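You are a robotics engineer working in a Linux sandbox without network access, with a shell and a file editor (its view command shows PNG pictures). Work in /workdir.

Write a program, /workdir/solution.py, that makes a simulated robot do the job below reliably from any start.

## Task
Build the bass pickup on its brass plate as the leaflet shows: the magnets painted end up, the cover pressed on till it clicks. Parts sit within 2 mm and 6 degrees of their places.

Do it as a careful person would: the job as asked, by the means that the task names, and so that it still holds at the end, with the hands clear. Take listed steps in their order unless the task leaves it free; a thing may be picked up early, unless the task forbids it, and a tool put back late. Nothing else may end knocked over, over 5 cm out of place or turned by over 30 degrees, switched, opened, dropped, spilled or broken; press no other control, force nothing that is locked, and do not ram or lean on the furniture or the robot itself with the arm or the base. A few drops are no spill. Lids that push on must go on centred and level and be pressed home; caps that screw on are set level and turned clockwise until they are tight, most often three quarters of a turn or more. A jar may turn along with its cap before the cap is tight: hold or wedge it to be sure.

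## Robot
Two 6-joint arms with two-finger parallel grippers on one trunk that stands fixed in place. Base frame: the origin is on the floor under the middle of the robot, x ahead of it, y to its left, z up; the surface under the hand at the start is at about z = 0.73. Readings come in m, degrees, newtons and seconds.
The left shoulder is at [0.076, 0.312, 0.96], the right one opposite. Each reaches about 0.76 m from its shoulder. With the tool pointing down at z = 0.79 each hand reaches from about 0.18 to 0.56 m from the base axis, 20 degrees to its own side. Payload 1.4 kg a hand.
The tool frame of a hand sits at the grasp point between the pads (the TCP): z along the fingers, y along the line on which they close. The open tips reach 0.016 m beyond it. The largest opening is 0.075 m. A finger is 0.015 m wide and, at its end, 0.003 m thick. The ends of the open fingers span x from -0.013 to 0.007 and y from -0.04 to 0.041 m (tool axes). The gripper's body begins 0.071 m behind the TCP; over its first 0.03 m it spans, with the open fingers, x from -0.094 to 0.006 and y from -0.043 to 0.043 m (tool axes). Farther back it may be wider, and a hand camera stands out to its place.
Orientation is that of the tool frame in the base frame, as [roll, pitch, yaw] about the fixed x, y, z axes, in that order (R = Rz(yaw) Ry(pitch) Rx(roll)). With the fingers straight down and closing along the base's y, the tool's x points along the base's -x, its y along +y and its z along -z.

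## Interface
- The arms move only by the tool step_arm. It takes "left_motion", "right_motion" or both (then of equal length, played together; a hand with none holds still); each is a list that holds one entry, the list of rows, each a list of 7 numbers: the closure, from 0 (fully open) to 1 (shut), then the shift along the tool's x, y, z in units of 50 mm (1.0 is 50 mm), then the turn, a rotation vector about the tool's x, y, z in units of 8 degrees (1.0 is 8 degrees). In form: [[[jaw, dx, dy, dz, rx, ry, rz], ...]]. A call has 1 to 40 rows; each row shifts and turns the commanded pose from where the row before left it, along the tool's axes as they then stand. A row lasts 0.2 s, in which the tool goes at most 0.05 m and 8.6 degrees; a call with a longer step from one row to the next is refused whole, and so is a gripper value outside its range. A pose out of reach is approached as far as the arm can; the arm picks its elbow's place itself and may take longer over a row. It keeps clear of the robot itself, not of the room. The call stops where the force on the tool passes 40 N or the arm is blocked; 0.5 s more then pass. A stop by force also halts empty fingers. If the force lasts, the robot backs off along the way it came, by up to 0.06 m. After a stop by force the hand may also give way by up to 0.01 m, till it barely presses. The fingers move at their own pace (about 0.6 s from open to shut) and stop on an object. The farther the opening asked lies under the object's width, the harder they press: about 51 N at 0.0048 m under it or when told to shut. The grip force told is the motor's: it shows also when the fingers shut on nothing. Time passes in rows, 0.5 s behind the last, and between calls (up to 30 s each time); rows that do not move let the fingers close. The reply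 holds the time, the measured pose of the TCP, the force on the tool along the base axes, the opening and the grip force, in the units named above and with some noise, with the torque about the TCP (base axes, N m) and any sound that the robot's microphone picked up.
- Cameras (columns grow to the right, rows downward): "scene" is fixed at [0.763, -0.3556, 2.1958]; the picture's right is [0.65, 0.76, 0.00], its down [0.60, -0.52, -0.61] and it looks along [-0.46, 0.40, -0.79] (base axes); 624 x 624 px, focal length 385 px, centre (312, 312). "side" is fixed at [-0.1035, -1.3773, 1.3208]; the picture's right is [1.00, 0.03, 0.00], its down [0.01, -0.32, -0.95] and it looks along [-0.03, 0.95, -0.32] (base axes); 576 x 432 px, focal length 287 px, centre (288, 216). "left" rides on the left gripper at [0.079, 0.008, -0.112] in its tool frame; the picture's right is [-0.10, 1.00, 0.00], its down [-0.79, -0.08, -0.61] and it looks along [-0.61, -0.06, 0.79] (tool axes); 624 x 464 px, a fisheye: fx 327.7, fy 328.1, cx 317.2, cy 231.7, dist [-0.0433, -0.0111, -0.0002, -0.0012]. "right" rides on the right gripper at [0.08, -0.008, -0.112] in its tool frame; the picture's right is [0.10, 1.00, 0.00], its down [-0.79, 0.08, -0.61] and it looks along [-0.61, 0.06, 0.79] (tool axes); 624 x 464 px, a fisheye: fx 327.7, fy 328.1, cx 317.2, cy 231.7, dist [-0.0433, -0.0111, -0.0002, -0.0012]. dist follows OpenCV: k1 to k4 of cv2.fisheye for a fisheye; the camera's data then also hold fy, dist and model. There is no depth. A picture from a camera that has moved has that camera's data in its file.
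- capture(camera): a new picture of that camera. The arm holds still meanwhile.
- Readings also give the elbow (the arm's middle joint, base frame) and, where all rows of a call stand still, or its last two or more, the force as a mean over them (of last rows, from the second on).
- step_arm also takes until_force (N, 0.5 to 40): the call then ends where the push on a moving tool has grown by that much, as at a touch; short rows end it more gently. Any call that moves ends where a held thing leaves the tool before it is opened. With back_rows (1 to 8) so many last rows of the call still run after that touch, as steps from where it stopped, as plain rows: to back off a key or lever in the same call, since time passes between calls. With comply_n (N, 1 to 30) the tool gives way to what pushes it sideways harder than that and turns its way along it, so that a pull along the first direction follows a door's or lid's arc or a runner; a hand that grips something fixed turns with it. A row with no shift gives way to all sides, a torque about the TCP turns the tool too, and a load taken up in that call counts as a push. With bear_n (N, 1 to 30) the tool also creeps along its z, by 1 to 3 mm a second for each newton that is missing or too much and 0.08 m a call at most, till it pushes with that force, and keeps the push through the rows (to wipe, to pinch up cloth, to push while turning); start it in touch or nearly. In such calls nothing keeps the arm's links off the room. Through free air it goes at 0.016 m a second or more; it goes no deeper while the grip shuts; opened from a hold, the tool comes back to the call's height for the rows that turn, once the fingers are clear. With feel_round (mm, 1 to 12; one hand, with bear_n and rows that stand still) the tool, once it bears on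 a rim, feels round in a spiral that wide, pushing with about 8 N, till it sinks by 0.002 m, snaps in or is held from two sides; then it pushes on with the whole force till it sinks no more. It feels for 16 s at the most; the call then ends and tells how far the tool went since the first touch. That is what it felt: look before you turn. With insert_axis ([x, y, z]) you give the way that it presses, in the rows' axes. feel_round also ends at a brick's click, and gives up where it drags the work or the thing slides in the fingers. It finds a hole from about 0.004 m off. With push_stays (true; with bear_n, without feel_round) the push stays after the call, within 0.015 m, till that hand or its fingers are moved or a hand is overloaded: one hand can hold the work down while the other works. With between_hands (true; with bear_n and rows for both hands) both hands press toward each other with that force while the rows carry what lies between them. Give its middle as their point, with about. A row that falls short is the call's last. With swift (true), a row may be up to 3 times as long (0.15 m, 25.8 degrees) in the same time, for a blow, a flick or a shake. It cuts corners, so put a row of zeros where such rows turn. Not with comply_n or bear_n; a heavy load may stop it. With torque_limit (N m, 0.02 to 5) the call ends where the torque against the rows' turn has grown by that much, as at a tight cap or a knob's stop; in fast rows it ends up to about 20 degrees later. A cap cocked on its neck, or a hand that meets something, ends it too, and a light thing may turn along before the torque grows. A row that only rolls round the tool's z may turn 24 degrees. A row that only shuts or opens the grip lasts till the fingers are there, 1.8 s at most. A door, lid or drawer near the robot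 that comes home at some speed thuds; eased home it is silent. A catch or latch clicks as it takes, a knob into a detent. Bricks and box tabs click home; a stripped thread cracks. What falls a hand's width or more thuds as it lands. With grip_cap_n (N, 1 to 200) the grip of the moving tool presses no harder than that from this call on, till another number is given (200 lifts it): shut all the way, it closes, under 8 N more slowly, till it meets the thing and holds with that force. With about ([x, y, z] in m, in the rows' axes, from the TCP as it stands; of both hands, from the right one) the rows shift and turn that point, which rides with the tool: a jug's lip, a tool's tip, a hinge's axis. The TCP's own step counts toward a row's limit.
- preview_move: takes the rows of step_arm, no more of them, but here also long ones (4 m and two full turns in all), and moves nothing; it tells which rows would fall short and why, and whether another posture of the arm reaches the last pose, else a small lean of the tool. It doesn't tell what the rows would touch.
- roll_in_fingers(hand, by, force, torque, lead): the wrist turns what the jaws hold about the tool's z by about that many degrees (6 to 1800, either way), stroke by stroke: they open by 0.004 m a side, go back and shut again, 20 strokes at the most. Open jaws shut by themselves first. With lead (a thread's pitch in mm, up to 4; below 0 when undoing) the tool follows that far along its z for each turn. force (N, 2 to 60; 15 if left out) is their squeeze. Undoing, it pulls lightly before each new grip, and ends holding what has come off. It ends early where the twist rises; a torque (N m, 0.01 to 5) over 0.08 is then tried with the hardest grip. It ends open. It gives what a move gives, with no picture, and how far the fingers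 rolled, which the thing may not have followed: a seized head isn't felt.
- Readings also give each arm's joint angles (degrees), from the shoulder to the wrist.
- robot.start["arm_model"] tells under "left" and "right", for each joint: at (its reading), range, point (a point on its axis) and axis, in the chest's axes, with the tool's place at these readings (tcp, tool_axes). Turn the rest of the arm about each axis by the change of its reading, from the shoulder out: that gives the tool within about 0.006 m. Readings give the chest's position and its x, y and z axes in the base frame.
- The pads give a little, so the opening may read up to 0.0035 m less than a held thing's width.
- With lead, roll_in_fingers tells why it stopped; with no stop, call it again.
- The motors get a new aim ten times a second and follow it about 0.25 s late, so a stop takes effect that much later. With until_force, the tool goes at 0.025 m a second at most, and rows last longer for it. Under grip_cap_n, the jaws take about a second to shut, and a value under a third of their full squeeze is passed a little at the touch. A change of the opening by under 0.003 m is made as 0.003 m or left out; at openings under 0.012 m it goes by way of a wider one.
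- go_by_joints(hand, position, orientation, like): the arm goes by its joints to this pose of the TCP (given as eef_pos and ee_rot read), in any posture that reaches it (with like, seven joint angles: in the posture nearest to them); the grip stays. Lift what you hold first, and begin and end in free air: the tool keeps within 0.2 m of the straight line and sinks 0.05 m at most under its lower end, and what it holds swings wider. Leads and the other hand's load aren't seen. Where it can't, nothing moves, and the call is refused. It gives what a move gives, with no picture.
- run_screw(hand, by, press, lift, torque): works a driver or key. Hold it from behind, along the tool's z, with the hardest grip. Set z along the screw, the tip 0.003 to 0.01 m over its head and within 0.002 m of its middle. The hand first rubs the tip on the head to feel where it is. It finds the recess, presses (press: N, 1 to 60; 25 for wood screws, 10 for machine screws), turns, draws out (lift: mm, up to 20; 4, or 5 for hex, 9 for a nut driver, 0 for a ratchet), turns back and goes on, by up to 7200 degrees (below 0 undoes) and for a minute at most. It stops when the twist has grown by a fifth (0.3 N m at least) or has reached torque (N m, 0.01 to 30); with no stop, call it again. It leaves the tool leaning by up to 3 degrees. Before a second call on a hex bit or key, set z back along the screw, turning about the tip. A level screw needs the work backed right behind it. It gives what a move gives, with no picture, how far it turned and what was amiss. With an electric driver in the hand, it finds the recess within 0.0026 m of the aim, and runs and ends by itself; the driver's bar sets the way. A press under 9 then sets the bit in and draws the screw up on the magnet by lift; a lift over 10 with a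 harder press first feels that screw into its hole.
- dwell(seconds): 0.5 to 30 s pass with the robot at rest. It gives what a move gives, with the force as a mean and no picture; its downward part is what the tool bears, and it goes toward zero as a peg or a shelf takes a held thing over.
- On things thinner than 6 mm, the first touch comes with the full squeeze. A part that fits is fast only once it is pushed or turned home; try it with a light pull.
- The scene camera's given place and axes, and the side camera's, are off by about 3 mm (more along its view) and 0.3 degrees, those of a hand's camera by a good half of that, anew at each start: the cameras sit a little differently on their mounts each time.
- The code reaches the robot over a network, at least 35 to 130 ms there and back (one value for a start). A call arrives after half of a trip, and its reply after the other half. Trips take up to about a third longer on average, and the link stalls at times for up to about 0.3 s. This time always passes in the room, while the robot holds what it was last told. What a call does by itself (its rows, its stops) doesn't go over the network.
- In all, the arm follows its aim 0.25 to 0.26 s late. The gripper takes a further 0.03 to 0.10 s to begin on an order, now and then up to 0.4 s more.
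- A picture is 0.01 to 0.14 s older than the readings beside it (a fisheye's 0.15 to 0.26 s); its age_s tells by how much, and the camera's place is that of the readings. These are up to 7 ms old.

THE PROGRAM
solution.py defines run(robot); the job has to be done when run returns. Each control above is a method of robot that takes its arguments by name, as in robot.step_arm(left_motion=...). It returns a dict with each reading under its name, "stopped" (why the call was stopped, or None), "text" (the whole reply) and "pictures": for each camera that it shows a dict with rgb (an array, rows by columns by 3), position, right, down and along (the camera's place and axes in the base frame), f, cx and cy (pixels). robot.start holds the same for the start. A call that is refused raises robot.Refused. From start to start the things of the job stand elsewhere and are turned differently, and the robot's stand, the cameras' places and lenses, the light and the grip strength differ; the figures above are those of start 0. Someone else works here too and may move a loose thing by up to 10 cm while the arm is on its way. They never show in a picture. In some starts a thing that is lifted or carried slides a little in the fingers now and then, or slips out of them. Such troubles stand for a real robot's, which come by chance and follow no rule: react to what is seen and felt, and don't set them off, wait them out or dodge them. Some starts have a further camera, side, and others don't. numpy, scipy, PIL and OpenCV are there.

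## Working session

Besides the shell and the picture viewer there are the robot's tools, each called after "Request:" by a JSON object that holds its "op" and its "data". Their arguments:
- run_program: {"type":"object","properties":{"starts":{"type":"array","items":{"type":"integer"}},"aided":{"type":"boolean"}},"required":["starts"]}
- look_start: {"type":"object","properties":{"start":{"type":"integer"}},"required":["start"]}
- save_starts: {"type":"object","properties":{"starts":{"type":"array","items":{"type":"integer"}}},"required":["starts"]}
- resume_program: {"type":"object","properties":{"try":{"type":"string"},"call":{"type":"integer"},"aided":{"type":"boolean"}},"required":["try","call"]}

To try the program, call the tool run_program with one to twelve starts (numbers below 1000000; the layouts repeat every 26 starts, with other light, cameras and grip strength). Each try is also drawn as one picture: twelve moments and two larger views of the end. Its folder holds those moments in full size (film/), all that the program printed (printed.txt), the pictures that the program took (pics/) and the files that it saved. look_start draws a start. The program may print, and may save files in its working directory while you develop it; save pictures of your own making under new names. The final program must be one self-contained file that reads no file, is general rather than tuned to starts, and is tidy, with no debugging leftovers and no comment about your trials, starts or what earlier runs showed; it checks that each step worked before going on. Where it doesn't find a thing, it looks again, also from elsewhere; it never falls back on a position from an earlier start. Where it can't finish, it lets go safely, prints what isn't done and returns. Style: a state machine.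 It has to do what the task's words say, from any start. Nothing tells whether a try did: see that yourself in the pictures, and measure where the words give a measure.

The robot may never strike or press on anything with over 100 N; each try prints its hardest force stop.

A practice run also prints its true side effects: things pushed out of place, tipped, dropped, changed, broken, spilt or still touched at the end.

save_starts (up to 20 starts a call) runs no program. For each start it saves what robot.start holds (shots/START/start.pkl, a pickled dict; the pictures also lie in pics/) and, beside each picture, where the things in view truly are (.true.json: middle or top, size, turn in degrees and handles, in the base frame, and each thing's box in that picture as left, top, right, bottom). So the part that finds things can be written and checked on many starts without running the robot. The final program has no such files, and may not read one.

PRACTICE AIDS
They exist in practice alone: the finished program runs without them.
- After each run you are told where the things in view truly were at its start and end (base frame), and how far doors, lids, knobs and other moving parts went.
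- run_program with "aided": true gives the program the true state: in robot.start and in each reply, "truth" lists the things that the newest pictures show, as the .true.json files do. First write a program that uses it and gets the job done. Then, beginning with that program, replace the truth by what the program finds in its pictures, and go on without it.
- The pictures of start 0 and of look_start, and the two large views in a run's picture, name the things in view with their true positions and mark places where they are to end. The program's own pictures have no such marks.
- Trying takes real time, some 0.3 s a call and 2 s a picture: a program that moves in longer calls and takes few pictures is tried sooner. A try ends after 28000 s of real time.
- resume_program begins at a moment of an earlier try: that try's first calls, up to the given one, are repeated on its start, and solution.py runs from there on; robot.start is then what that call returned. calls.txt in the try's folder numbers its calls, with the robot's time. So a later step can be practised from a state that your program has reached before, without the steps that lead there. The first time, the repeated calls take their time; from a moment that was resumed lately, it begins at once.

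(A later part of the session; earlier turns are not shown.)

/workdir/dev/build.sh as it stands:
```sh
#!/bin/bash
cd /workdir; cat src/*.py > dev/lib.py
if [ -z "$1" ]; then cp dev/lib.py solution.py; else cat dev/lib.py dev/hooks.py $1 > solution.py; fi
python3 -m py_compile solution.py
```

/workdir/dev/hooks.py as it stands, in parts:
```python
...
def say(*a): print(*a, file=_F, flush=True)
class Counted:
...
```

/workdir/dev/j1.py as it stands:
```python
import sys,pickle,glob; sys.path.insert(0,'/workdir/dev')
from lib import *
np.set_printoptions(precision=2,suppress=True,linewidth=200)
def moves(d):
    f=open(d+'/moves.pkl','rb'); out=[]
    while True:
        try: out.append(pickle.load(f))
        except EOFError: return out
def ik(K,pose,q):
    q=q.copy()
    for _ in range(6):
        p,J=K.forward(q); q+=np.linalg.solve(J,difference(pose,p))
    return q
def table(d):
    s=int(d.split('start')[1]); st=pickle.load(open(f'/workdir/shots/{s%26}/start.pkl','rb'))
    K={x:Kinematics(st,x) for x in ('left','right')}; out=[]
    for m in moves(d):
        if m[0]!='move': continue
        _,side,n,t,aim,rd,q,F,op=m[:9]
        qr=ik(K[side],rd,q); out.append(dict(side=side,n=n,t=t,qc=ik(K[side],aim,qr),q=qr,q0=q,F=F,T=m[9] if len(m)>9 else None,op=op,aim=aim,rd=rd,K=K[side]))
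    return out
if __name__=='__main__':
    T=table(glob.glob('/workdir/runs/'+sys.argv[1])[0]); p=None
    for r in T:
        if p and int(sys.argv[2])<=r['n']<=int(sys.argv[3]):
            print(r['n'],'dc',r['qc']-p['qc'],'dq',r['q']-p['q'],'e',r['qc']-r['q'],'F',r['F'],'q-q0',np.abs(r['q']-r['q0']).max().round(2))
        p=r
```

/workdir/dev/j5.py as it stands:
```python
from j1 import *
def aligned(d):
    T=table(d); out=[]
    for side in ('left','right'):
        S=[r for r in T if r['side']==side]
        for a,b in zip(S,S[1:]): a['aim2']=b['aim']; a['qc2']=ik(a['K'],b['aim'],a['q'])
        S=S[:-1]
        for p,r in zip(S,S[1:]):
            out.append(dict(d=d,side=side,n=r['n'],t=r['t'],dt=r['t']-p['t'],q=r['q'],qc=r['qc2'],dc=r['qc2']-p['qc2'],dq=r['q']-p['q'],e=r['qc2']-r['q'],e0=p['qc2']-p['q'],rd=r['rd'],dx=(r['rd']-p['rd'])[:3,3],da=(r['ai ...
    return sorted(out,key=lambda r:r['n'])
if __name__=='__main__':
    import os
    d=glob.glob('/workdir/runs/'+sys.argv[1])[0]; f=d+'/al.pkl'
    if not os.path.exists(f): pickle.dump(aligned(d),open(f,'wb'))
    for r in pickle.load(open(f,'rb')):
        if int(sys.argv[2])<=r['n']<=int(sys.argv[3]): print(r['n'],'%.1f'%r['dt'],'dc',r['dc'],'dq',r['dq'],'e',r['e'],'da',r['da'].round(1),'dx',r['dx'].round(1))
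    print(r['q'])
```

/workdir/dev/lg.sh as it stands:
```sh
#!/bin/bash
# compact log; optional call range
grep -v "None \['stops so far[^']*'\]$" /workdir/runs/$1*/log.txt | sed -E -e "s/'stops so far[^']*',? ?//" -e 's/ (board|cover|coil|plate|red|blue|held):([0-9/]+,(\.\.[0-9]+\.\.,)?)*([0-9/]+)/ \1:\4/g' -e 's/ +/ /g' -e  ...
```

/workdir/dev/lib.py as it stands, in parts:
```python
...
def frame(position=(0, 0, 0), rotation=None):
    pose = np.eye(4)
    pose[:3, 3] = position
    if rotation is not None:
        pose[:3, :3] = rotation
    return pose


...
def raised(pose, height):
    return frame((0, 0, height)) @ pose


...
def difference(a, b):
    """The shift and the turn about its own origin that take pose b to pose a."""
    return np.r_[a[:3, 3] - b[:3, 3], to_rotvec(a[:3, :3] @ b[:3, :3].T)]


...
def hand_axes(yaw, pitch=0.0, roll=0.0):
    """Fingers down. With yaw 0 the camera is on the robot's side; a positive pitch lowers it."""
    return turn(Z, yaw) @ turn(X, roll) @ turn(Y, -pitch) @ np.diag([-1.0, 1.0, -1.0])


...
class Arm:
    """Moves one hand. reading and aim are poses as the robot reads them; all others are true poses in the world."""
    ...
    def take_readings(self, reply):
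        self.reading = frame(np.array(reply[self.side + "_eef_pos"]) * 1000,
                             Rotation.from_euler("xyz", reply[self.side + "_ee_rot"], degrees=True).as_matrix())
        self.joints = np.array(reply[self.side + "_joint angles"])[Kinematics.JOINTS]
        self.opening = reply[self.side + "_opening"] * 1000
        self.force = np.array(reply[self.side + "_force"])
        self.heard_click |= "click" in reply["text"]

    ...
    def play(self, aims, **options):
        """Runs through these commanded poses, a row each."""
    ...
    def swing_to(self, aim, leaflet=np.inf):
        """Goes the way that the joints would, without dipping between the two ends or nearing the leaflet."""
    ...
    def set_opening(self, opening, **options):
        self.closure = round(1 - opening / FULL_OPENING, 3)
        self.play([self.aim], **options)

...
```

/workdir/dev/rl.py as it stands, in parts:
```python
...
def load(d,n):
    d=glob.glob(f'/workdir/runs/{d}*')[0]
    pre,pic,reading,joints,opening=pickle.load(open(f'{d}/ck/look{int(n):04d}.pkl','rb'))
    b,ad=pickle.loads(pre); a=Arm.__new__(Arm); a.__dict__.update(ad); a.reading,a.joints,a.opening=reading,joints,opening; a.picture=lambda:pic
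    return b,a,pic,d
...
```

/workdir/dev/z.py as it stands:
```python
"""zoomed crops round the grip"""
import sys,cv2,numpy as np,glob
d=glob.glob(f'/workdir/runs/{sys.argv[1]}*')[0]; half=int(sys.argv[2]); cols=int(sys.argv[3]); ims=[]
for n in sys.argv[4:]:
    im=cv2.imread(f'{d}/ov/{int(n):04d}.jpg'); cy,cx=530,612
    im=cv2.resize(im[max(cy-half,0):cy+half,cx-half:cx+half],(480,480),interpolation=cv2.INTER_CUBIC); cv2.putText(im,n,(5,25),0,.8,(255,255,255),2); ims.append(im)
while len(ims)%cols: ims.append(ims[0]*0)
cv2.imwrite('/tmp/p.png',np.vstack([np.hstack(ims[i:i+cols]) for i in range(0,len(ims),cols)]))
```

View /tmp/p.png

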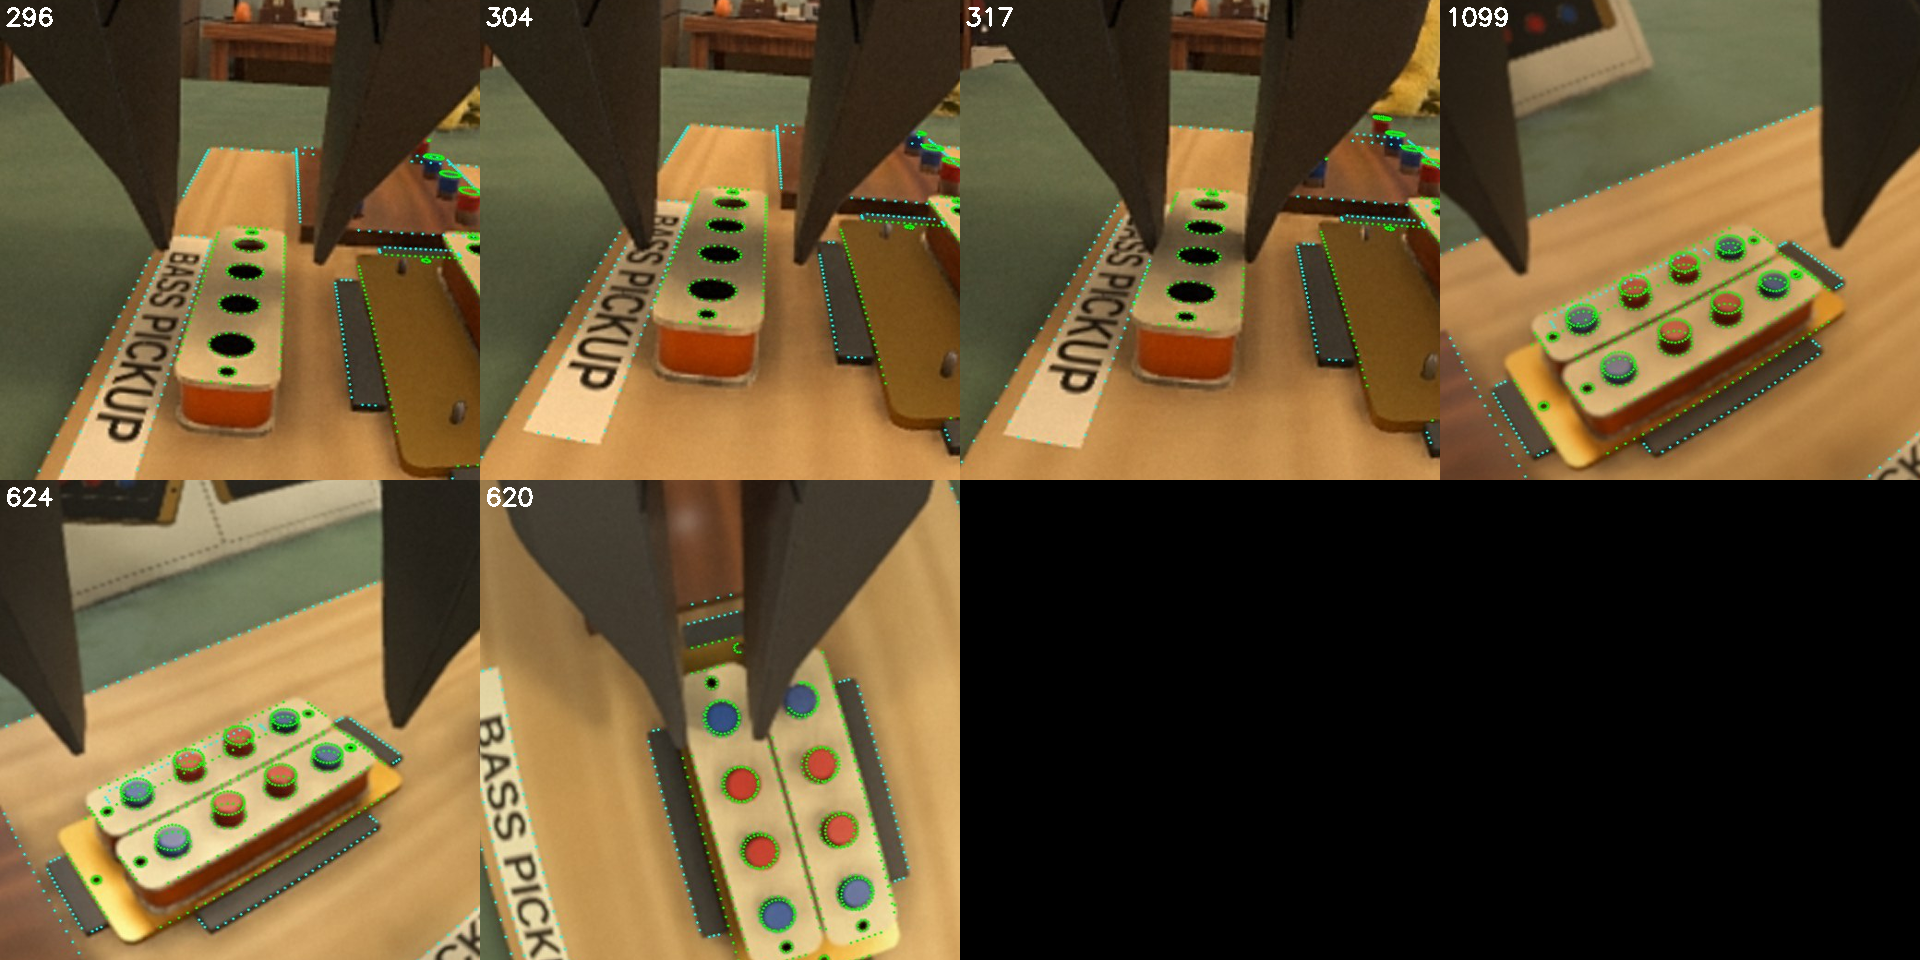

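```bash
cd /workdir/dev; cat > k5.py <<'E'
from j1 import *
import os
from j5 import aligned
for d in sorted(glob.glob('/workdir/runs/015*')):
    R=pickle.load(open(d+'/al.pkl','rb'))
    for side in ('left','right'):
        S=[r for r in R if r['side']==side]
        for i in range(5,len(S)-2):
            if S[i-1]['op']-S[i]['op']>5 and S[i]['op']>5 and np.abs(S[i]['dc']).max()<0.02 and S[i-1]['op']<70 and S[i]['op']<50 and abs(S[i]['op']-23.5)>1.5 and abs(S[i]['op']-35)>1.5:
                print(d[-3:],side[0],S[i]['n'],'op %.0f'%S[i]['op'],'el %.0f'%S[i]['q'][2],'prev dz',[round(r['dx'][2],1) for r in S[i-4:i]],'close',S[i]['dx'].round(1),'dq',S[i]['dq'][1:4],'next',S[i+1]['dx'].round(1),'dt %.1f'%S[i]['dt'])
E
python3 k5.py | sed 's/np.float64//g' | cut -c1-170 | head -48
```

```text
rt0 l 264 op 20 el 94 prev dz [(1.0), (1.7), (-1.7), (0.0)] close [-0.2  0.4 -0.3] dq [-0.06  0.13 -0.09] next [0. 0. 0.] dt 1.6
rt0 l 507 op 8 el 93 prev dz [(0.3), (-1.0), (0.4), (0.1)] close [ 0.5 -0.5 -0.2] dq [ 0.06  0.05 -0.31] next [0.1 0.2 0.1] dt 1.3
rt0 l 710 op 8 el 108 prev dz [(0.5), (-0.7), (-0.5), (0.2)] close [-0.2  0.  -0.1] dq [ 0.01 -0.06  0.15] next [ 0.  -0.1  0. ] dt 1.5
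rt0 l 913 op 8 el 76 prev dz [(-0.1), (-0.2), (0.8), (0.0)] close [ 0.4 -0.1  0.5] dq [-0.04 -0.02 -0.04] next [ 0.2 -0.1  0.1] dt 1.3
rt0 r 38 op 21 el 107 prev dz [(-0.5), (-10.8), (-0.7), (0.1)] close [ 0.4  0.6 -0.6] dq [ 0.2  -0.28  0.22] next [-0.4 -1.2 -0.2] dt 1.3
rt0 r 84 op 20 el 70 prev dz [(2.0), (0.6), (0.4), (0.0)] close [-0.3  0.2  0.1] dq [-0.06  0.1  -0.08] next [0.1 0.  0.1] dt 1.3
rt0 r 227 op 20 el 68 prev dz [(0.8), (-1.1), (-1.2), (-0.2)] close [-1.8 -1.5 -2.9] dq [-0.01  0.6  -0.28] next [0. 0. 0.] dt 1.5
rt0 r 351 op 8 el 44 prev dz [(-5.2), (-1.6), (2.4), (-0.2)] close [0.6 0.  4. ] dq [ 0.01 -0.93  1.03] next [-0.3  0.4  0.5] dt 1.6
rt0 r 369 op 8 el 75 prev dz [(-28.3), (-0.2), (1.2), (-0.1)] close [ 0.   0.  -0.1] dq [-0.05  0.21 -0.29] next [ 0.1  0.  -0.1] dt 1.5
rt0 r 425 op 8 el 66 prev dz [(0.3), (0.7), (1.8), (-0.1)] close [-0.4  0.4  0.1] dq [ 0.05 -0.18  0.23] next [0.  0.  0.1] dt 2.0
rt0 r 599 op 8 el 66 prev dz [(-0.2), (3.4), (-1.8), (0.1)] close [0.  0.1 0.3] dq [-0.09  0.18 -0.2 ] next [-0.2  0.2 -0.4] dt 1.3
rt0 r 641 op 8 el 68 prev dz [(-0.4), (-1.5), (0.8), (-0.1)] close [ 0.  -0.1 -0.9] dq [ 0.08  0.06 -0.14] next [-0.1  0.  -0.1] dt 1.5
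rt0 r 864 op 8 el 70 prev dz [(-37.9), (0.1), (-16.9), (0.3)] close [-0.9  0.1 -2.7] dq [ 0.01  0.83 -1.11] next [ 0.4 -0.3  0.4] dt 1.5
rt0 r 1010 op 49 el 103 prev dz [(0.0), (0.5), (1.2), (-0.1)] close [-0.8  0.6  0.4] dq [ 0.02 -0.38  0.84] next [0. 0. 0.] dt 1.7
rt0 r 1214 op 49 el 68 prev dz [(0.0), (-0.1), (-0.6), (0.0)] close [ 0.1 -0.5 -1.1] dq [-0.02  0.33 -0.4 ] next [0.  0.2 0.2] dt 1.7
rt0 r 1359 op 49 el 72 prev dz [(-1.8), (0.2), (3.3), (-0.1)] close [0.8 0.8 1.2] dq [-0.04 -0.18  0.03] next [0.  0.  0.1] dt 1.7
rt0 r 1526 op 49 el 72 prev dz [(-1.5), (0.0), (-1.3), (-0.5)] close [-0.8 -0.3 -0.1] dq [-0.01  0.03  0.23] next [-0.1  0.3 -0.2] dt 1.7
rt0 r 1662 op 49 el 69 prev dz [(-4.7), (-15.9), (0.9), (-0.1)] close [-0.9 -0.5 -2. ] dq [ 0.29 -0.12  0.2 ] next [ 0.   0.  -0.1] dt 2.3
rt0 r 1680 op 49 el 71 prev dz [(-7.7), (-15.3), (1.3), (-0.4)] close [-0.7 -0.1 -0.9] dq [-0.09  0.42 -0.39] next [0. 0. 0.] dt 1.6
rt0 r 1836 op 49 el 71 prev dz [(0.1), (-0.6), (-0.2), (0.0)] close [ 0.9 -0.6  1.8] dq [-0.1  -0.27  0.26] next [0. 0. 0.] dt 1.7
rt0 r 1977 op 49 el 71 prev dz [(-3.2), (-2.9), (-11.5), (0.1)] close [-0.9 -0.2 -3.3] dq [ 0.26  0.31 -0.41] next [0. 0. 0.] dt 1.6
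t11 l 99 op 21 el 103 prev dz [(0.6), (-0.1), (-0.1), (0.0)] close [ 0.  -0.4 -0.3] dq [ 0.11 -0.11  0.08] next [ 0.2  0.6 -0.2] dt 1.5
t11 l 336 op 21 el 79 prev dz [(-3.1), (-1.0), (-1.1), (0.0)] close [-0.5 -0.1 -1.9] dq [ 0.27 -0.12  0.01] next [0. 0. 0.] dt 1.5
t11 l 375 op 21 el 72 prev dz [(3.3), (0.5), (-0.2), (0.0)] close [-0.1  0.5  0.1] dq [ 0.05 -0.15  0.28] next [0. 0. 0.] dt 1.7
t11 l 586 op 8 el 94 prev dz [(-7.7), (-12.2), (0.2), (-0.1)] close [-0.1 -0.5 -1.2] dq [ 0.37 -0.54  0.55] next [0.  0.1 0. ] dt 1.2
t11 l 670 op 8 el 98 prev dz [(-3.0), (-10.5), (-0.4), (0.0)] close [1.6 0.  0.5] dq [ 0.1  -0.25 -0.04] next [0. 0. 0.] dt 1.5
t11 l 745 op 8 el 73 prev dz [(-5.2), (-5.4), (-0.3), (-0.6)] close [ 0.5  0.1 -0.2] dq [-0.02  0.17 -0.34] next [-0.2  0.1 -0.2] dt 1.5
t11 l 814 op 8 el 70 prev dz [(-15.3), (1.0), (0.0), (0.0)] close [-0.3 -0.8 -0.2] dq [ 0.07 -0.01 -0.  ] next [0. 0. 0.] dt 1.4
t11 l 892 op 8 el 102 prev dz [(-2.7), (-13.1), (0.2), (-0.1)] close [ 0.2  0.4 -0.6] dq [-0.04  0.5  -0.86] next [0. 0. 0.] dt 1.7
t11 l 952 op 8 el 102 prev dz [(0.2), (-0.4), (0.2), (0.4)] close [-0.3 -0.1 -0.1] dq [-0.09  0.26 -0.29] next [0.1 0.  0. ] dt 1.4
t11 l 1009 op 8 el 79 prev dz [(0.4), (-9.4), (-1.6), (0.0)] close [-0.9 -1.4 -0.9] dq [ 0.1  -0.01  0.03] next [ 0.2  1.2 -0.3] dt 1.5
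t11 l 1062 op 8 el 70 prev dz [(-1.1), (-1.3), (-10.9), (0.0)] close [-0.5 -1.2 -0.5] dq [ 0.14 -0.18  0.2 ] next [0.5 1.2 0. ] dt 1.4
t11 r 45 op 21 el 74 prev dz [(-0.3), (0.8), (2.6), (-0.3)] close [ 0.  -0.3 -0.1] dq [ 0.04 -0.08  0.12] next [0. 0. 0.] dt 1.6
t11 r 315 op 21 el 77 prev dz [(0.0), (-0.6), (-0.8), (-0.1)] close [ 0.8 -1.3 -1.1] dq [ 0.11  0.07 -0.14] next [-0.7  1.4  0.3] dt 1.6
t11 r 407 op 20 el 81 prev dz [(-0.2), (0.6), (1.6), (0.4)] close [0.1 0.  0. ] dq [-0.04  0.13 -0.13] next [-0.2  0.4  0.1] dt 1.9
t11 r 527 op 21 el 66 prev dz [(-0.2), (0.4), (1.3), (-0.2)] close [-0.7 -0.7  1.5] dq [-0.5   0.55 -0.09] next [0.3 0.6 0.3] dt 1.5
rt4 l 106 op 21 el 79 prev dz [(-5.4), (-2.7), (-6.3), (0.2)] close [-0.4 -0.1 -0.9] dq [ 0.03  0.19 -0.24] next [0. 0. 0.] dt 1.5
rt4 l 141 op 21 el 91 prev dz [(-2.8), (0.1), (1.4), (-0.4)] close [0.2 1.1 0.2] dq [ 0.04 -0.05  0.15] next [-0.2 -0.8  0.1] dt 1.7
rt4 l 265 op 21 el 81 prev dz [(-2.5), (0.4), (2.5), (0.4)] close [-0.3  0.4 -1. ] dq [ 0.01  0.24 -0.24] next [-0.3  0.  -0.2] dt 1.3
rt4 l 301 op 8 el 86 prev dz [(-3.3), (-11.9), (-0.3), (0.1)] close [ 0.2  0.7 -1.5] dq [ 0.47 -0.26  0.05] next [-0.2 -0.7  0.1] dt 1.3
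rt4 l 342 op 8 el 86 prev dz [(0.1), (-9.0), (-13.6), (0.0)] close [ 0.3  0.2 -0.5] dq [-0.12  0.38 -0.54] next [-0.1 -0.4 -0.2] dt 1.2
rt4 l 376 op 8 el 66 prev dz [(-10.6), (-1.1), (-1.4), (0.1)] close [-0.2 -0.8 -1. ] dq [-0.02  0.39 -0.56] next [ 0.1  0.5 -0.2] dt 1.2
rt4 l 424 op 8 el 86 prev dz [(-0.9), (-0.2), (2.4), (-0.1)] close [-0.1  0.   1. ] dq [-0.29  0.33 -0.27] next [ 0.  -0.1  0.1] dt 1.3
rt4 l 463 op 8 el 86 prev dz [(-1.9), (0.3), (-0.3), (-0.3)] close [0.7 0.  1.4] dq [-0.01 -0.37  0.43] next [0.1 0.  0. ] dt 1.3
rt4 l 494 op 8 el 85 prev dz [(0.1), (-9.4), (-13.8), (0.0)] close [0.  0.4 0.1] dq [-0.09  0.19 -0.19] next [ 0.5  0.5 -0.3] dt 1.3
rt4 l 554 op 8 el 74 prev dz [(-4.9), (-2.0), (-13.3), (-0.2)] close [ 0.   0.4 -1.4] dq [-0.12  0.67 -0.9 ] next [0. 0. 0.] dt 1.5
rt4 l 596 op 8 el 82 prev dz [(0.0), (-0.1), (-0.5), (0.0)] close [ 0.4 -0.3 -0.1] dq [-0.01  0.05 -0.21] next [0.  0.  0.1] dt 1.4
rt4 r 27 op 21 el 126 prev dz [(-6.2), (1.6), (-12.7), (0.0)] close [ 0.2 -0.2 -0.3] dq [ 0.02  0.2  -0.43] next [0. 0. 0.] dt 1.5
```

```bash
cd /workdir; cat > dev/r6.py <<'E'
def run(robot):
    arm = Arm(Counted(robot), 'right')
    key = int(round(abs(robot.start['left_eef_pos'][0]) * 1e4)) % 4
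    arm.swing_to(frame((280, -340, 890), hand_axes(0, -10)))
    base = frame((480, -150, 850), hand_axes(0, 10)) if key % 2 else frame((500, -50, 840), hand_axes(20, 30))
    arm.swing_to(base); arm.set_opening(24)
    def rec(tag): say(tag, 't%.1f' % arm.robot.t, difference(arm.reading, arm.aim), arm.joints)
    def dwell(): arm.take_readings(arm.robot.dwell(seconds=0.5))
    for trail in (0, 3):
        for i in range(6):
            arm.play([raised(base, 8), raised(base, 16), raised(base, 16)] + [raised(base, 12 - 4 * k) for k in range(4)] + [base] * trail); rec('move%d' % trail)
            dwell(); rec('  dwell')
            arm.play([arm.aim]); rec('  zero ')
            arm.play([arm.aim] * 3); rec('  zero3')
            if i % 2:
                arm.set_opening(12); rec('  close'); arm.set_opening(24); rec('  open ')
E
dev/build.sh dev/r6.py
```

```text
(no output)
```

Request:
{"op": "run_program", "data": {"starts": [1,9], "aided": true}}

```text
start 1: the program ran to its end; ended at 81 s after 63 calls; force stops 0; side effects: none; picture: runs/017_start1/film.png
truly, at the start (base frame, m): wound coil middle [0.604, -0.11, 0.744], turned -164.0 degrees; wound coil middle [0.483, -0.239, 0.737], turned 26.0 degrees; blue pole magnet middle [0.524, 0.147, 0.748], turned -90.0 degrees; red pole magnet middle [0.524, 0.179, 0.749], turned -90.0 degrees; red pole magnet middle [0.476, 0.115, 0.749], turned -90.0 degrees; blue pole magnet middle [0.476, 0.179, 0.748], turned -90.0 degrees; blue pole magnet middle [0.524, 0.115, 0.748], turned -90.0 degrees; red pole magnet middle [0.524, 0.083, 0.749], turned -90.0 degrees; red pole magnet middle [0.476, 0.147, 0.749], turned -90.0 degrees; blue pole magnet middle [0.476, 0.083, 0.748],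 turned -90.0 degrees; black pickup cover middle [0.488, -0.121, 0.747], turned -64.0 degrees; pickup kit board middle [0.5, 0.0, 0.738], turned -90.0 degrees; brass pickup plate middle [0.5, 0.0, 0.743], turned -90.0 degrees; yellow band t-shirt middle [0.605, 0.464, 0.765], its own corners (two of the hem, then the upper outer ends) [[0.6, 0.383, 0.732], [0.582, 0.459, 0.731], [0.703, 0.48, 0.731], [0.532, 0.403, 0.733]], the middle of its top edge [0.658, 0.556, 0.732], 17% lying open
truly, at the end (base frame, m): wound coil middle [0.604, -0.11, 0.744], turned -164.0 degrees; wound coil middle [0.483, -0.239, 0.737], turned 26.0 degrees; blue pole magnet middle [0.524, 0.147, 0.748], turned -90.0 degrees; red pole magnet middle [0.524, 0.179, 0.749], turned -90.0 degrees; red pole magnet middle [0.476, 0.115, 0.749], turned -90.0 degrees; blue pole magnet middle [0.476, 0.179, 0.748], turned -90.0 degrees; blue pole magnet middle [0.524, 0.115, 0.748], turned -90.0 degrees; red pole magnet middle [0.524, 0.083, 0.749], turned -90.0 degrees; red pole magnet middle [0.476, 0.147, 0.749], turned -90.0 degrees; blue pole magnet middle [0.476, 0.083, 0.748], turned -90.0 degrees; black pickup cover middle [0.488, -0.121, 0.747], turned -64.0 degrees; brass pickup plate middle [0.5, 0.0, 0.743], turned -90.0 degrees; pickup kit board middle [0.5, 0.0, 0.738], turned -90.0 degrees; pickup leaflet middle [0.799, 0.041, 0.863], turned -86.0 degrees; orange cloth middle [0.669, -0.414, 0.749], its own corners [[0.575, -0.448, 0.731], [0.646, -0.493, 0.731], [0.696, -0.379, 0.753], [0.62, -0.387, 0.731]], 22% lying open; yellow band t-shirt middle [0.605, 0.464, 0.765], its own corners (two of the hem, then the upper outer ends) [[0.6, 0.383, 0.732], [0.582, 0.459, 0.731],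 [0.703, 0.48, 0.731], [0.532, 0.403, 0.733]], the middle of its top edge [0.658, 0.556, 0.732], 17% lying open

start 9: the program ran to its end; ended at 83 s after 63 calls; force stops 0; side effects: none; picture: runs/017_start9/film.png
truly, at the start (base frame, m): wound coil middle [0.586, -0.285, 0.746], turned -61.0 degrees; wound coil middle [0.51, -0.235, 0.746], turned -95.0 degrees; blue pole magnet middle [0.524, 0.047, 0.748], turned -90.0 degrees; red pole magnet middle [0.524, 0.079, 0.749], turned -90.0 degrees; red pole magnet middle [0.476, 0.015, 0.749], turned -90.0 degrees; blue pole magnet middle [0.476, 0.079, 0.748], turned -90.0 degrees; red pole magnet middle [0.524, -0.017, 0.749], turned -90.0 degrees; red pole magnet middle [0.476, 0.047, 0.749], turned -90.0 degrees; blue pole magnet middle [0.476, -0.017, 0.748], turned -90.0 degrees; black pickup cover middle [0.448, -0.235, 0.747], turned -87.0 degrees; brass pickup plate middle [0.5, -0.1, 0.743], turned -90.0 degrees; pickup kit board middle [0.5, -0.1, 0.738], turned -90.0 degrees; yellow band t-shirt middle [0.605, 0.364, 0.765], its own corners (two of the hem, then the upper outer ends) [[0.6, 0.283, 0.732], [0.582, 0.359, 0.731], [0.703, 0.38, 0.731], [0.532, 0.303, 0.733]], the middle of its top edge [0.658, 0.456, 0.732], 17% lying open
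truly, at the end (base frame, m): wound coil middle [0.586, -0.285, 0.746], turned -61.0 degrees; wound coil middle [0.51, -0.235, 0.746], turned -95.0 degrees; blue pole magnet middle [0.524, 0.047, 0.748], turned -90.0 degrees; red pole magnet middle [0.524, 0.079, 0.749], turned -90.0 degrees; red pole magnet middle [0.476, 0.015, 0.749], turned -90.0 degrees; blue pole magnet middle [0.476, 0.079, 0.748], turned -90.0 degrees; blue pole magnet middle [0.524, 0.015, 0.748], turned -90.0 degrees; red pole magnet middle [0.524, -0.017, 0.749], turned -90.0 degrees; red pole magnet middle [0.476, 0.047, 0.749], turned -90.0 degrees; blue pole magnet middle [0.476, -0.017, 0.748], turned -90.0 degrees; black pickup cover middle [0.448, -0.235, 0.747], turned -87.0 degrees; brass pickup plate middle [0.5, -0.1, 0.743], turned -90.0 degrees; pickup kit board middle [0.5, -0.1, 0.738], turned -90.0 degrees; pickup leaflet middle [0.783, -0.081, 0.863], turned -98.0 degrees; yellow band t-shirt middle [0.605, 0.364, 0.765], its own corners (two of the hem, then the upper outer ends) [[0.6, 0.283, 0.732], [0.582, 0.359, 0.731], [0.703, 0.38, 0.731], [0.532, 0.303, 0.733]], the middle of its top edge [0.658, 0.456, 0.732], 17% lying open; orange cloth middle [0.669, -0.514, 0.749], its own corners [[0.575, -0.548, 0.731], [0.646, -0.593, 0.731], [0.696, -0.479, 0.753], [0.619, -0.487, 0.731]], 22% lying open
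```

```bash
cd /workdir; cut -c1-110 runs/017_start1/log.txt | sed -E 's/ +/ /g' | head -64
```

```text
move0 t8.3 [-0.52 0.18 3.11 0.11 -0.07 -0.05] [30.6 39.7 84.9 25.7 95.2 9.2]
 dwell t9.3 [-0.42 0.18 3.31 0.15 -0.16 -0.05] [30.6 39.6 85. 25.7 95.2 9.2]
 zero t10.1 [-0.42 0.18 3.31 0.15 -0.16 -0.05] [30.6 39.6 85. 25.7 95.2 9.2]
 zero3 t11.3 [-0.52 0.08 3.31 0.15 -0.16 -0.05] [30.6 39.6 85. 25.7 95.2 9.2]
move0 t13.2 [-0.42 0.28 3.31 0.26 -0.23 0. ] [30.6 39.6 85.1 25.5 95.2 9.2]
 dwell t14.3 [-0.52 0.28 3.31 0.26 -0.23 0. ] [30.6 39.6 85.1 25.5 95.2 9.2]
 zero t15.1 [-0.52 0.28 3.31 0.23 -0.13 0. ] [30.6 39.6 85.1 25.5 95.2 9.2]
 zero3 t16.2 [-0.52 0.28 3.21 0.23 -0.13 0. ] [30.6 39.6 85.1 25.5 95.2 9.2]
 close t17.2 [-1.52 -0.82 0.71 0.23 -0.13 0. ] [30.5 39.6 85.8 24.9 95.2 9.2]
 open t18.2 [-1.32 -0.92 0.61 0.23 -0.13 0. ] [30.5 39.6 85.8 24.9 95.2 9.2]
move0 t20.1 [-0.02 0.68 2.81 0.15 -0.16 -0.05] [30.6 39.8 84.7 25.7 95.2 9.2]
 dwell t21.2 [ 0.08 0.38 3.01 0.23 -0.13 0. ] [30.5 39.8 84.8 25.7 95.2 9.2]
 zero t21.9 [ 0.08 0.38 3.01 0.23 -0.13 0. ] [30.5 39.8 84.8 25.7 95.2 9.2]
 zero3 t23.1 [ 0.08 0.38 3.01 0.23 -0.13 0. ] [30.5 39.8 84.8 25.7 95.2 9.2]
move0 t25.1 [-0.42 1.58 3.91 0.23 -0.13 0.1 ] [30.7 39.7 84.7 25.8 95.2 9.2]
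 dwell t26.1 [-0.12 1.48 3.81 0.23 -0.13 0.1 ] [30.6 39.7 84.8 25.6 95.2 9.2]
 zero t26.9 [-0.22 1.48 3.71 0.23 -0.13 0.1 ] [30.6 39.7 84.8 25.6 95.2 9.2]
 zero3 t28.1 [-0.22 1.48 3.71 0.23 -0.13 0.1 ] [30.6 39.7 84.8 25.6 95.2 9.2]
 close t29.0 [-1.32 0.98 1.41 0.04 0.12 0.05] [30.7 39.9 84.9 25.7 95.2 9.2]
 open t30.0 [-0.82 0.78 1.61 0.08 0.03 0.05] [30.6 39.9 84.9 25.6 95.2 9.2]
move0 t31.9 [-0.52 0.38 3.71 0.26 -0.23 0. ] [30.6 39.5 85.1 25.5 95.2 9.2]
 dwell t33.0 [-0.62 0.48 3.31 0.26 -0.23 0.1 ] [30.6 39.6 85.1 25.5 95.2 9.2]
 zero t33.8 [-0.72 0.48 3.31 0.18 -0.25 0.05] [30.6 39.6 85.1 25.5 95.2 9.2]
 zero3 t34.9 [-0.72 0.48 3.31 0.15 -0.16 0.05] [30.6 39.6 85.1 25.5 95.2 9.2]
move0 t36.9 [ 0.18 0.58 4.01 0.15 -0.16 -0.05] [30.5 39.8 84.6 25.8 95.2 9.2]
 dwell t37.9 [ 0.18 0.58 4.01 0.15 -0.16 -0.05] [30.5 39.8 84.6 25.8 95.2 9.2]
 zero t38.7 [ 0.18 0.58 3.91 0.15 -0.16 -0.05] [30.5 39.8 84.6 25.8 95.2 9.2]
 zero3 t39.9 [ 0.18 0.58 3.91 0.15 -0.16 -0.05] [30.5 39.8 84.6 25.8 95.2 9.2]
 close t40.8 [ 1.18 0.78 3.51 0.33 -0.41 0. ] [30.5 39.8 84.8 25.3 95.2 9.2]
 open t41.6 [ 0.18 0.38 2.81 0.11 -0.07 0.05] [30.5 39.9 84.7 25.8 95.2 9.2]
move3 t44.1 [ 0.78 0.88 3.91 0.15 -0.16 0.05] [30.6 39.9 84.4 26. 95.2 9.2]
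 dwell t45.2 [ 0.78 0.78 3.91 0.15 -0.16 0.05] [30.6 39.9 84.4 26. 95.2 9.2]
 zero t46.0 [ 0.78 0.78 3.81 0.15 -0.16 0.05] [30.6 39.9 84.4 26. 95.2 9.2]
 zero3 t47.1 [ 0.78 0.78 3.81 0.15 -0.16 0.05] [30.6 39.9 84.4 26. 95.2 9.2]
move3 t49.7 [ 0.88 0.98 4.61 0.15 -0.16 -0.05] [30.5 39.8 84.4 26. 95.2 9.2]
 dwell t50.8 [ 0.88 0.98 4.51 0.15 -0.16 -0.05] [30.5 39.8 84.4 26. 95.2 9.2]
 zero t51.5 [ 0.88 0.98 4.51 0.15 -0.16 -0.05] [30.5 39.8 84.4 26. 95.2 9.2]
 zero3 t52.7 [ 0.88 0.98 4.41 0.15 -0.16 -0.05] [30.5 39.8 84.4 26. 95.2 9.2]
 close t53.6 [-0.22 0.08 0.71 0.18 -0.25 -0.05] [30.5 39.8 85.4 25. 95.2 9.2]
 open t54.6 [-0.22 0.18 0.71 0.26 -0.23 0. ] [30.5 39.8 85.3 25. 95.2 9.2]
move3 t57.2 [ 0.98 0.78 3.31 0.11 -0.07 -0.05] [30.5 40. 84.3 26. 95.2 9.2]
 dwell t58.2 [ 0.88 0.78 3.21 0.11 -0.07 -0.05] [30.5 40. 84.3 26. 95.2 9.2]
 zero t59.0 [ 0.88 0.78 3.21 0.11 -0.07 -0.05] [30.5 40. 84.3 26. 95.2 9.2]
 zero3 t60.1 [ 0.88 0.78 3.21 0.11 -0.07 -0.05] [30.5 40.1 84.3 26. 95.2 9.2]
move3 t62.7 [ 0.58 0.68 2.81 0.11 -0.07 -0.05] [30.5 40. 84.5 25.8 95.2 9.3]
 dwell t63.8 [ 0.68 0.58 2.71 0.11 -0.07 -0.05] [30.5 40. 84.5 25.8 95.2 9.3]
 zero t64.6 [ 0.68 0.58 2.71 0.11 -0.07 -0.05] [30.5 40. 84.5 25.8 95.2 9.3]
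 zero3 t65.8 [ 0.68 0.58 2.71 0.11 -0.07 -0.05] [30.5 40. 84.5 25.8 95.2 9.3]
 close t66.7 [ 0.28 0.58 1.31 0.23 -0.13 0. ] [30.6 40. 85. 25.3 95.2 9.3]
 open t67.7 [ 0.88 0.78 1.21 0.3 -0.32 -0.1 ] [30.5 40. 85. 25.1 95.2 9.3]
move3 t70.3 [-0.82 0.48 1.81 0.11 -0.07 -0.05] [30.6 39.8 85. 25.5 95.2 9.3]
 dwell t71.3 [-0.82 0.48 1.81 0.11 -0.07 -0.05] [30.6 39.8 85. 25.5 95.2 9.3]
 zero t72.1 [-0.82 0.48 1.81 0.11 -0.07 -0.05] [30.6 39.8 85. 25.5 95.2 9.3]
 zero3 t73.2 [-0.82 0.48 1.81 0.11 -0.07 -0.05] [30.6 39.8 85. 25.5 95.2 9.3]
move3 t75.8 [ 0.68 0.28 5.01 0.3 -0.32 -0.1 ] [30.5 39.5 84.8 25.6 95.2 9.2]
 dwell t76.9 [ 0.68 0.38 4.51 0.3 -0.32 -0.1 ] [30.5 39.6 84.8 25.6 95.2 9.2]
 zero t77.6 [ 0.68 0.38 4.51 0.3 -0.32 -0.1 ] [30.5 39.6 84.9 25.6 95.2 9.2]
 zero3 t78.8 [ 0.68 0.18 4.21 0.3 -0.32 -0.1 ] [30.5 39.6 84.9 25.6 95.2 9.2]
 close t79.7 [-0.12 -0.12 2.01 0.23 -0.13 -0.1 ] [30.5 39.8 85.1 25.4 95.2 9.3]
 open t80.5 [-1.52 -1.02 -0.19 0.11 -0.07 -0.15] [30.5 39.7 85.7 24.9 95.2 9.3]
```

```bash
cd /workdir
dev/lg.sh 015_start9 670 720 | cut -c1-260; python3 dev/z.py 015_start9 220 4 $(dev/lg.sh 015_start9 687 716 | awk '$1=="look"{print $2}' | head -8)
```

```text
 look 670 r ok corr [-0.16 0.78 -0.1 -0.05 0.01 -0.06] op 48.7 board:216/217 cover:129/175 load cover(-0.9 0.9 34.8 y0.3 t0.4) [0.33 0.01 10.75] 
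 settle 4 [0.58 -0.2 1.34 -0.05 -0.06 0.1 ] aim-read [1.5 -1.1 3.3] F [0.6 -0.5 -0.8]
 look 676 r ok corr [-0.99 1.06 -0.6 0.03 0.05 0.2 ] op 48.7 board:216/216 cover:144/175 load cover(-1.8 1.0 33.2 y0.6 t0.2) [0.37 -0.02 10.75] 
 settle 4 [-0.96 -0.24 -0.67 -0.12 0.14 0.08] aim-read [1.5 -1.7 1.2] F [-0.6 0.4 -0.9]
 look 683 r ok corr [0.37 -0.01 0.93 0.01 -0.03 -0.05] op 48.7 board:225/225 cover:89/174 load cover(0.6 -0.1 20.4 y0.6 t0.2) [0.37 -0.02 10.75] UNSEEN 
 OFF cover [0.81 2.02] [0.72 0.13 1.82] t0.2
STATE 683 t741 release 
 look 687 r ok corr [-0.2 0.33 -0.81 0.05 0. 0.09] op 54.6 board:227/230 cover:66/97 
 OFF cover [0. 0.] [0. 0. 0.] t0.0
STATE 687 t744 choose 
 parts plate(-0.1 -0.3 2.6 y0.5 t0.0) cover(-0.1 -0.3 18.6 y0.5 t0.0) coil(11.2 0.1 16.6 y-0.2 t0.0)* coil(-10.9 -0.8 16.6 y0.3 t0.0)* leaflet 168.6 magnets 8
STATE 687 t744 press 
 look 692 r ok corr [-0.16 -2.88 0.83 -0.14 -0.22 -0.15] op 0.0 board:257/257 cover:52/80 
 look 695 r ok corr [-0.07 0.03 0.6 0.07 -0.05 0.03] op 0.0 board:248/248 cover:50/81 
 settle 1 [0.11 0.76 -1.04 0.06 -0.12 0.12] aim-read [1.3 1.4 -1.4] F [-3.7 -2.2 0.1]
 BEAR 12 F [0.3 0.2 11.8] moved [-1.83 -0.43 -0.3 0.64 0.76 -0.18] click False
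 look 700 r ok corr [0.76 -0.65 3.93 -0.27 -0.28 0.13] op 0.0 board:239/239 cover:43/78 
 TEXT 701 None ['heard: snap', ]
 BEAR 20 F [1.6 0.4 19.3] moved [-2.83 0.77 -4.1 0.44 0.76 0.02] click False
 look 703 r ok corr [0.91 -1.09 2.49 -0.01 -0.21 -0.17] op 0.0 board:239/239 cover:42/74 
 BEAR 27 F [1.1 0.2 24. ] moved [-5.63 0.17 -7.8 0.25 1.37 0.06] click False
 look 706 r ok corr [2.63 0.65 3.41 0.1 -0.48 0.04] op 0.0 board:239/240 cover:42/72 
 BEAR 34 F [2.3 0.8 28.9] moved [-8.23 -0.73 -14.2 0.05 1.97 0.09] click False
 look 709 r ok corr [2.24 0.89 5.88 0.21 -0.73 0.02] op 0.0 board:240/240 cover:41/71 
 look 714 r ok corr [-5.92 1.24 -12.58 -0.1 1.49 0.21] op 60.5 board:258/271 cover:49/97 
 OFF cover [0. 0.] [0. 0. 0.] t0.0
STATE 714 t784 recover !! 1 the cover part isn't home
STATE 714 t784 choose 
 parts plate(-0.1 -0.3 2.6 y0.5 t0.0) cover(-0.1 -0.3 18.6 y0.5 t0.0) coil(11.2 0.1 16.6 y-0.2 t0.0)* coil(-10.9 -0.8 16.6 y0.3 t0.0)* leaflet 168.6 magnets 8
STATE 714 t784 press 
 look 718 r ok corr [0.28 0.25 0.46 0.13 0.18 -0.03] op 0.0 board:259/259 cover:41/80 
```

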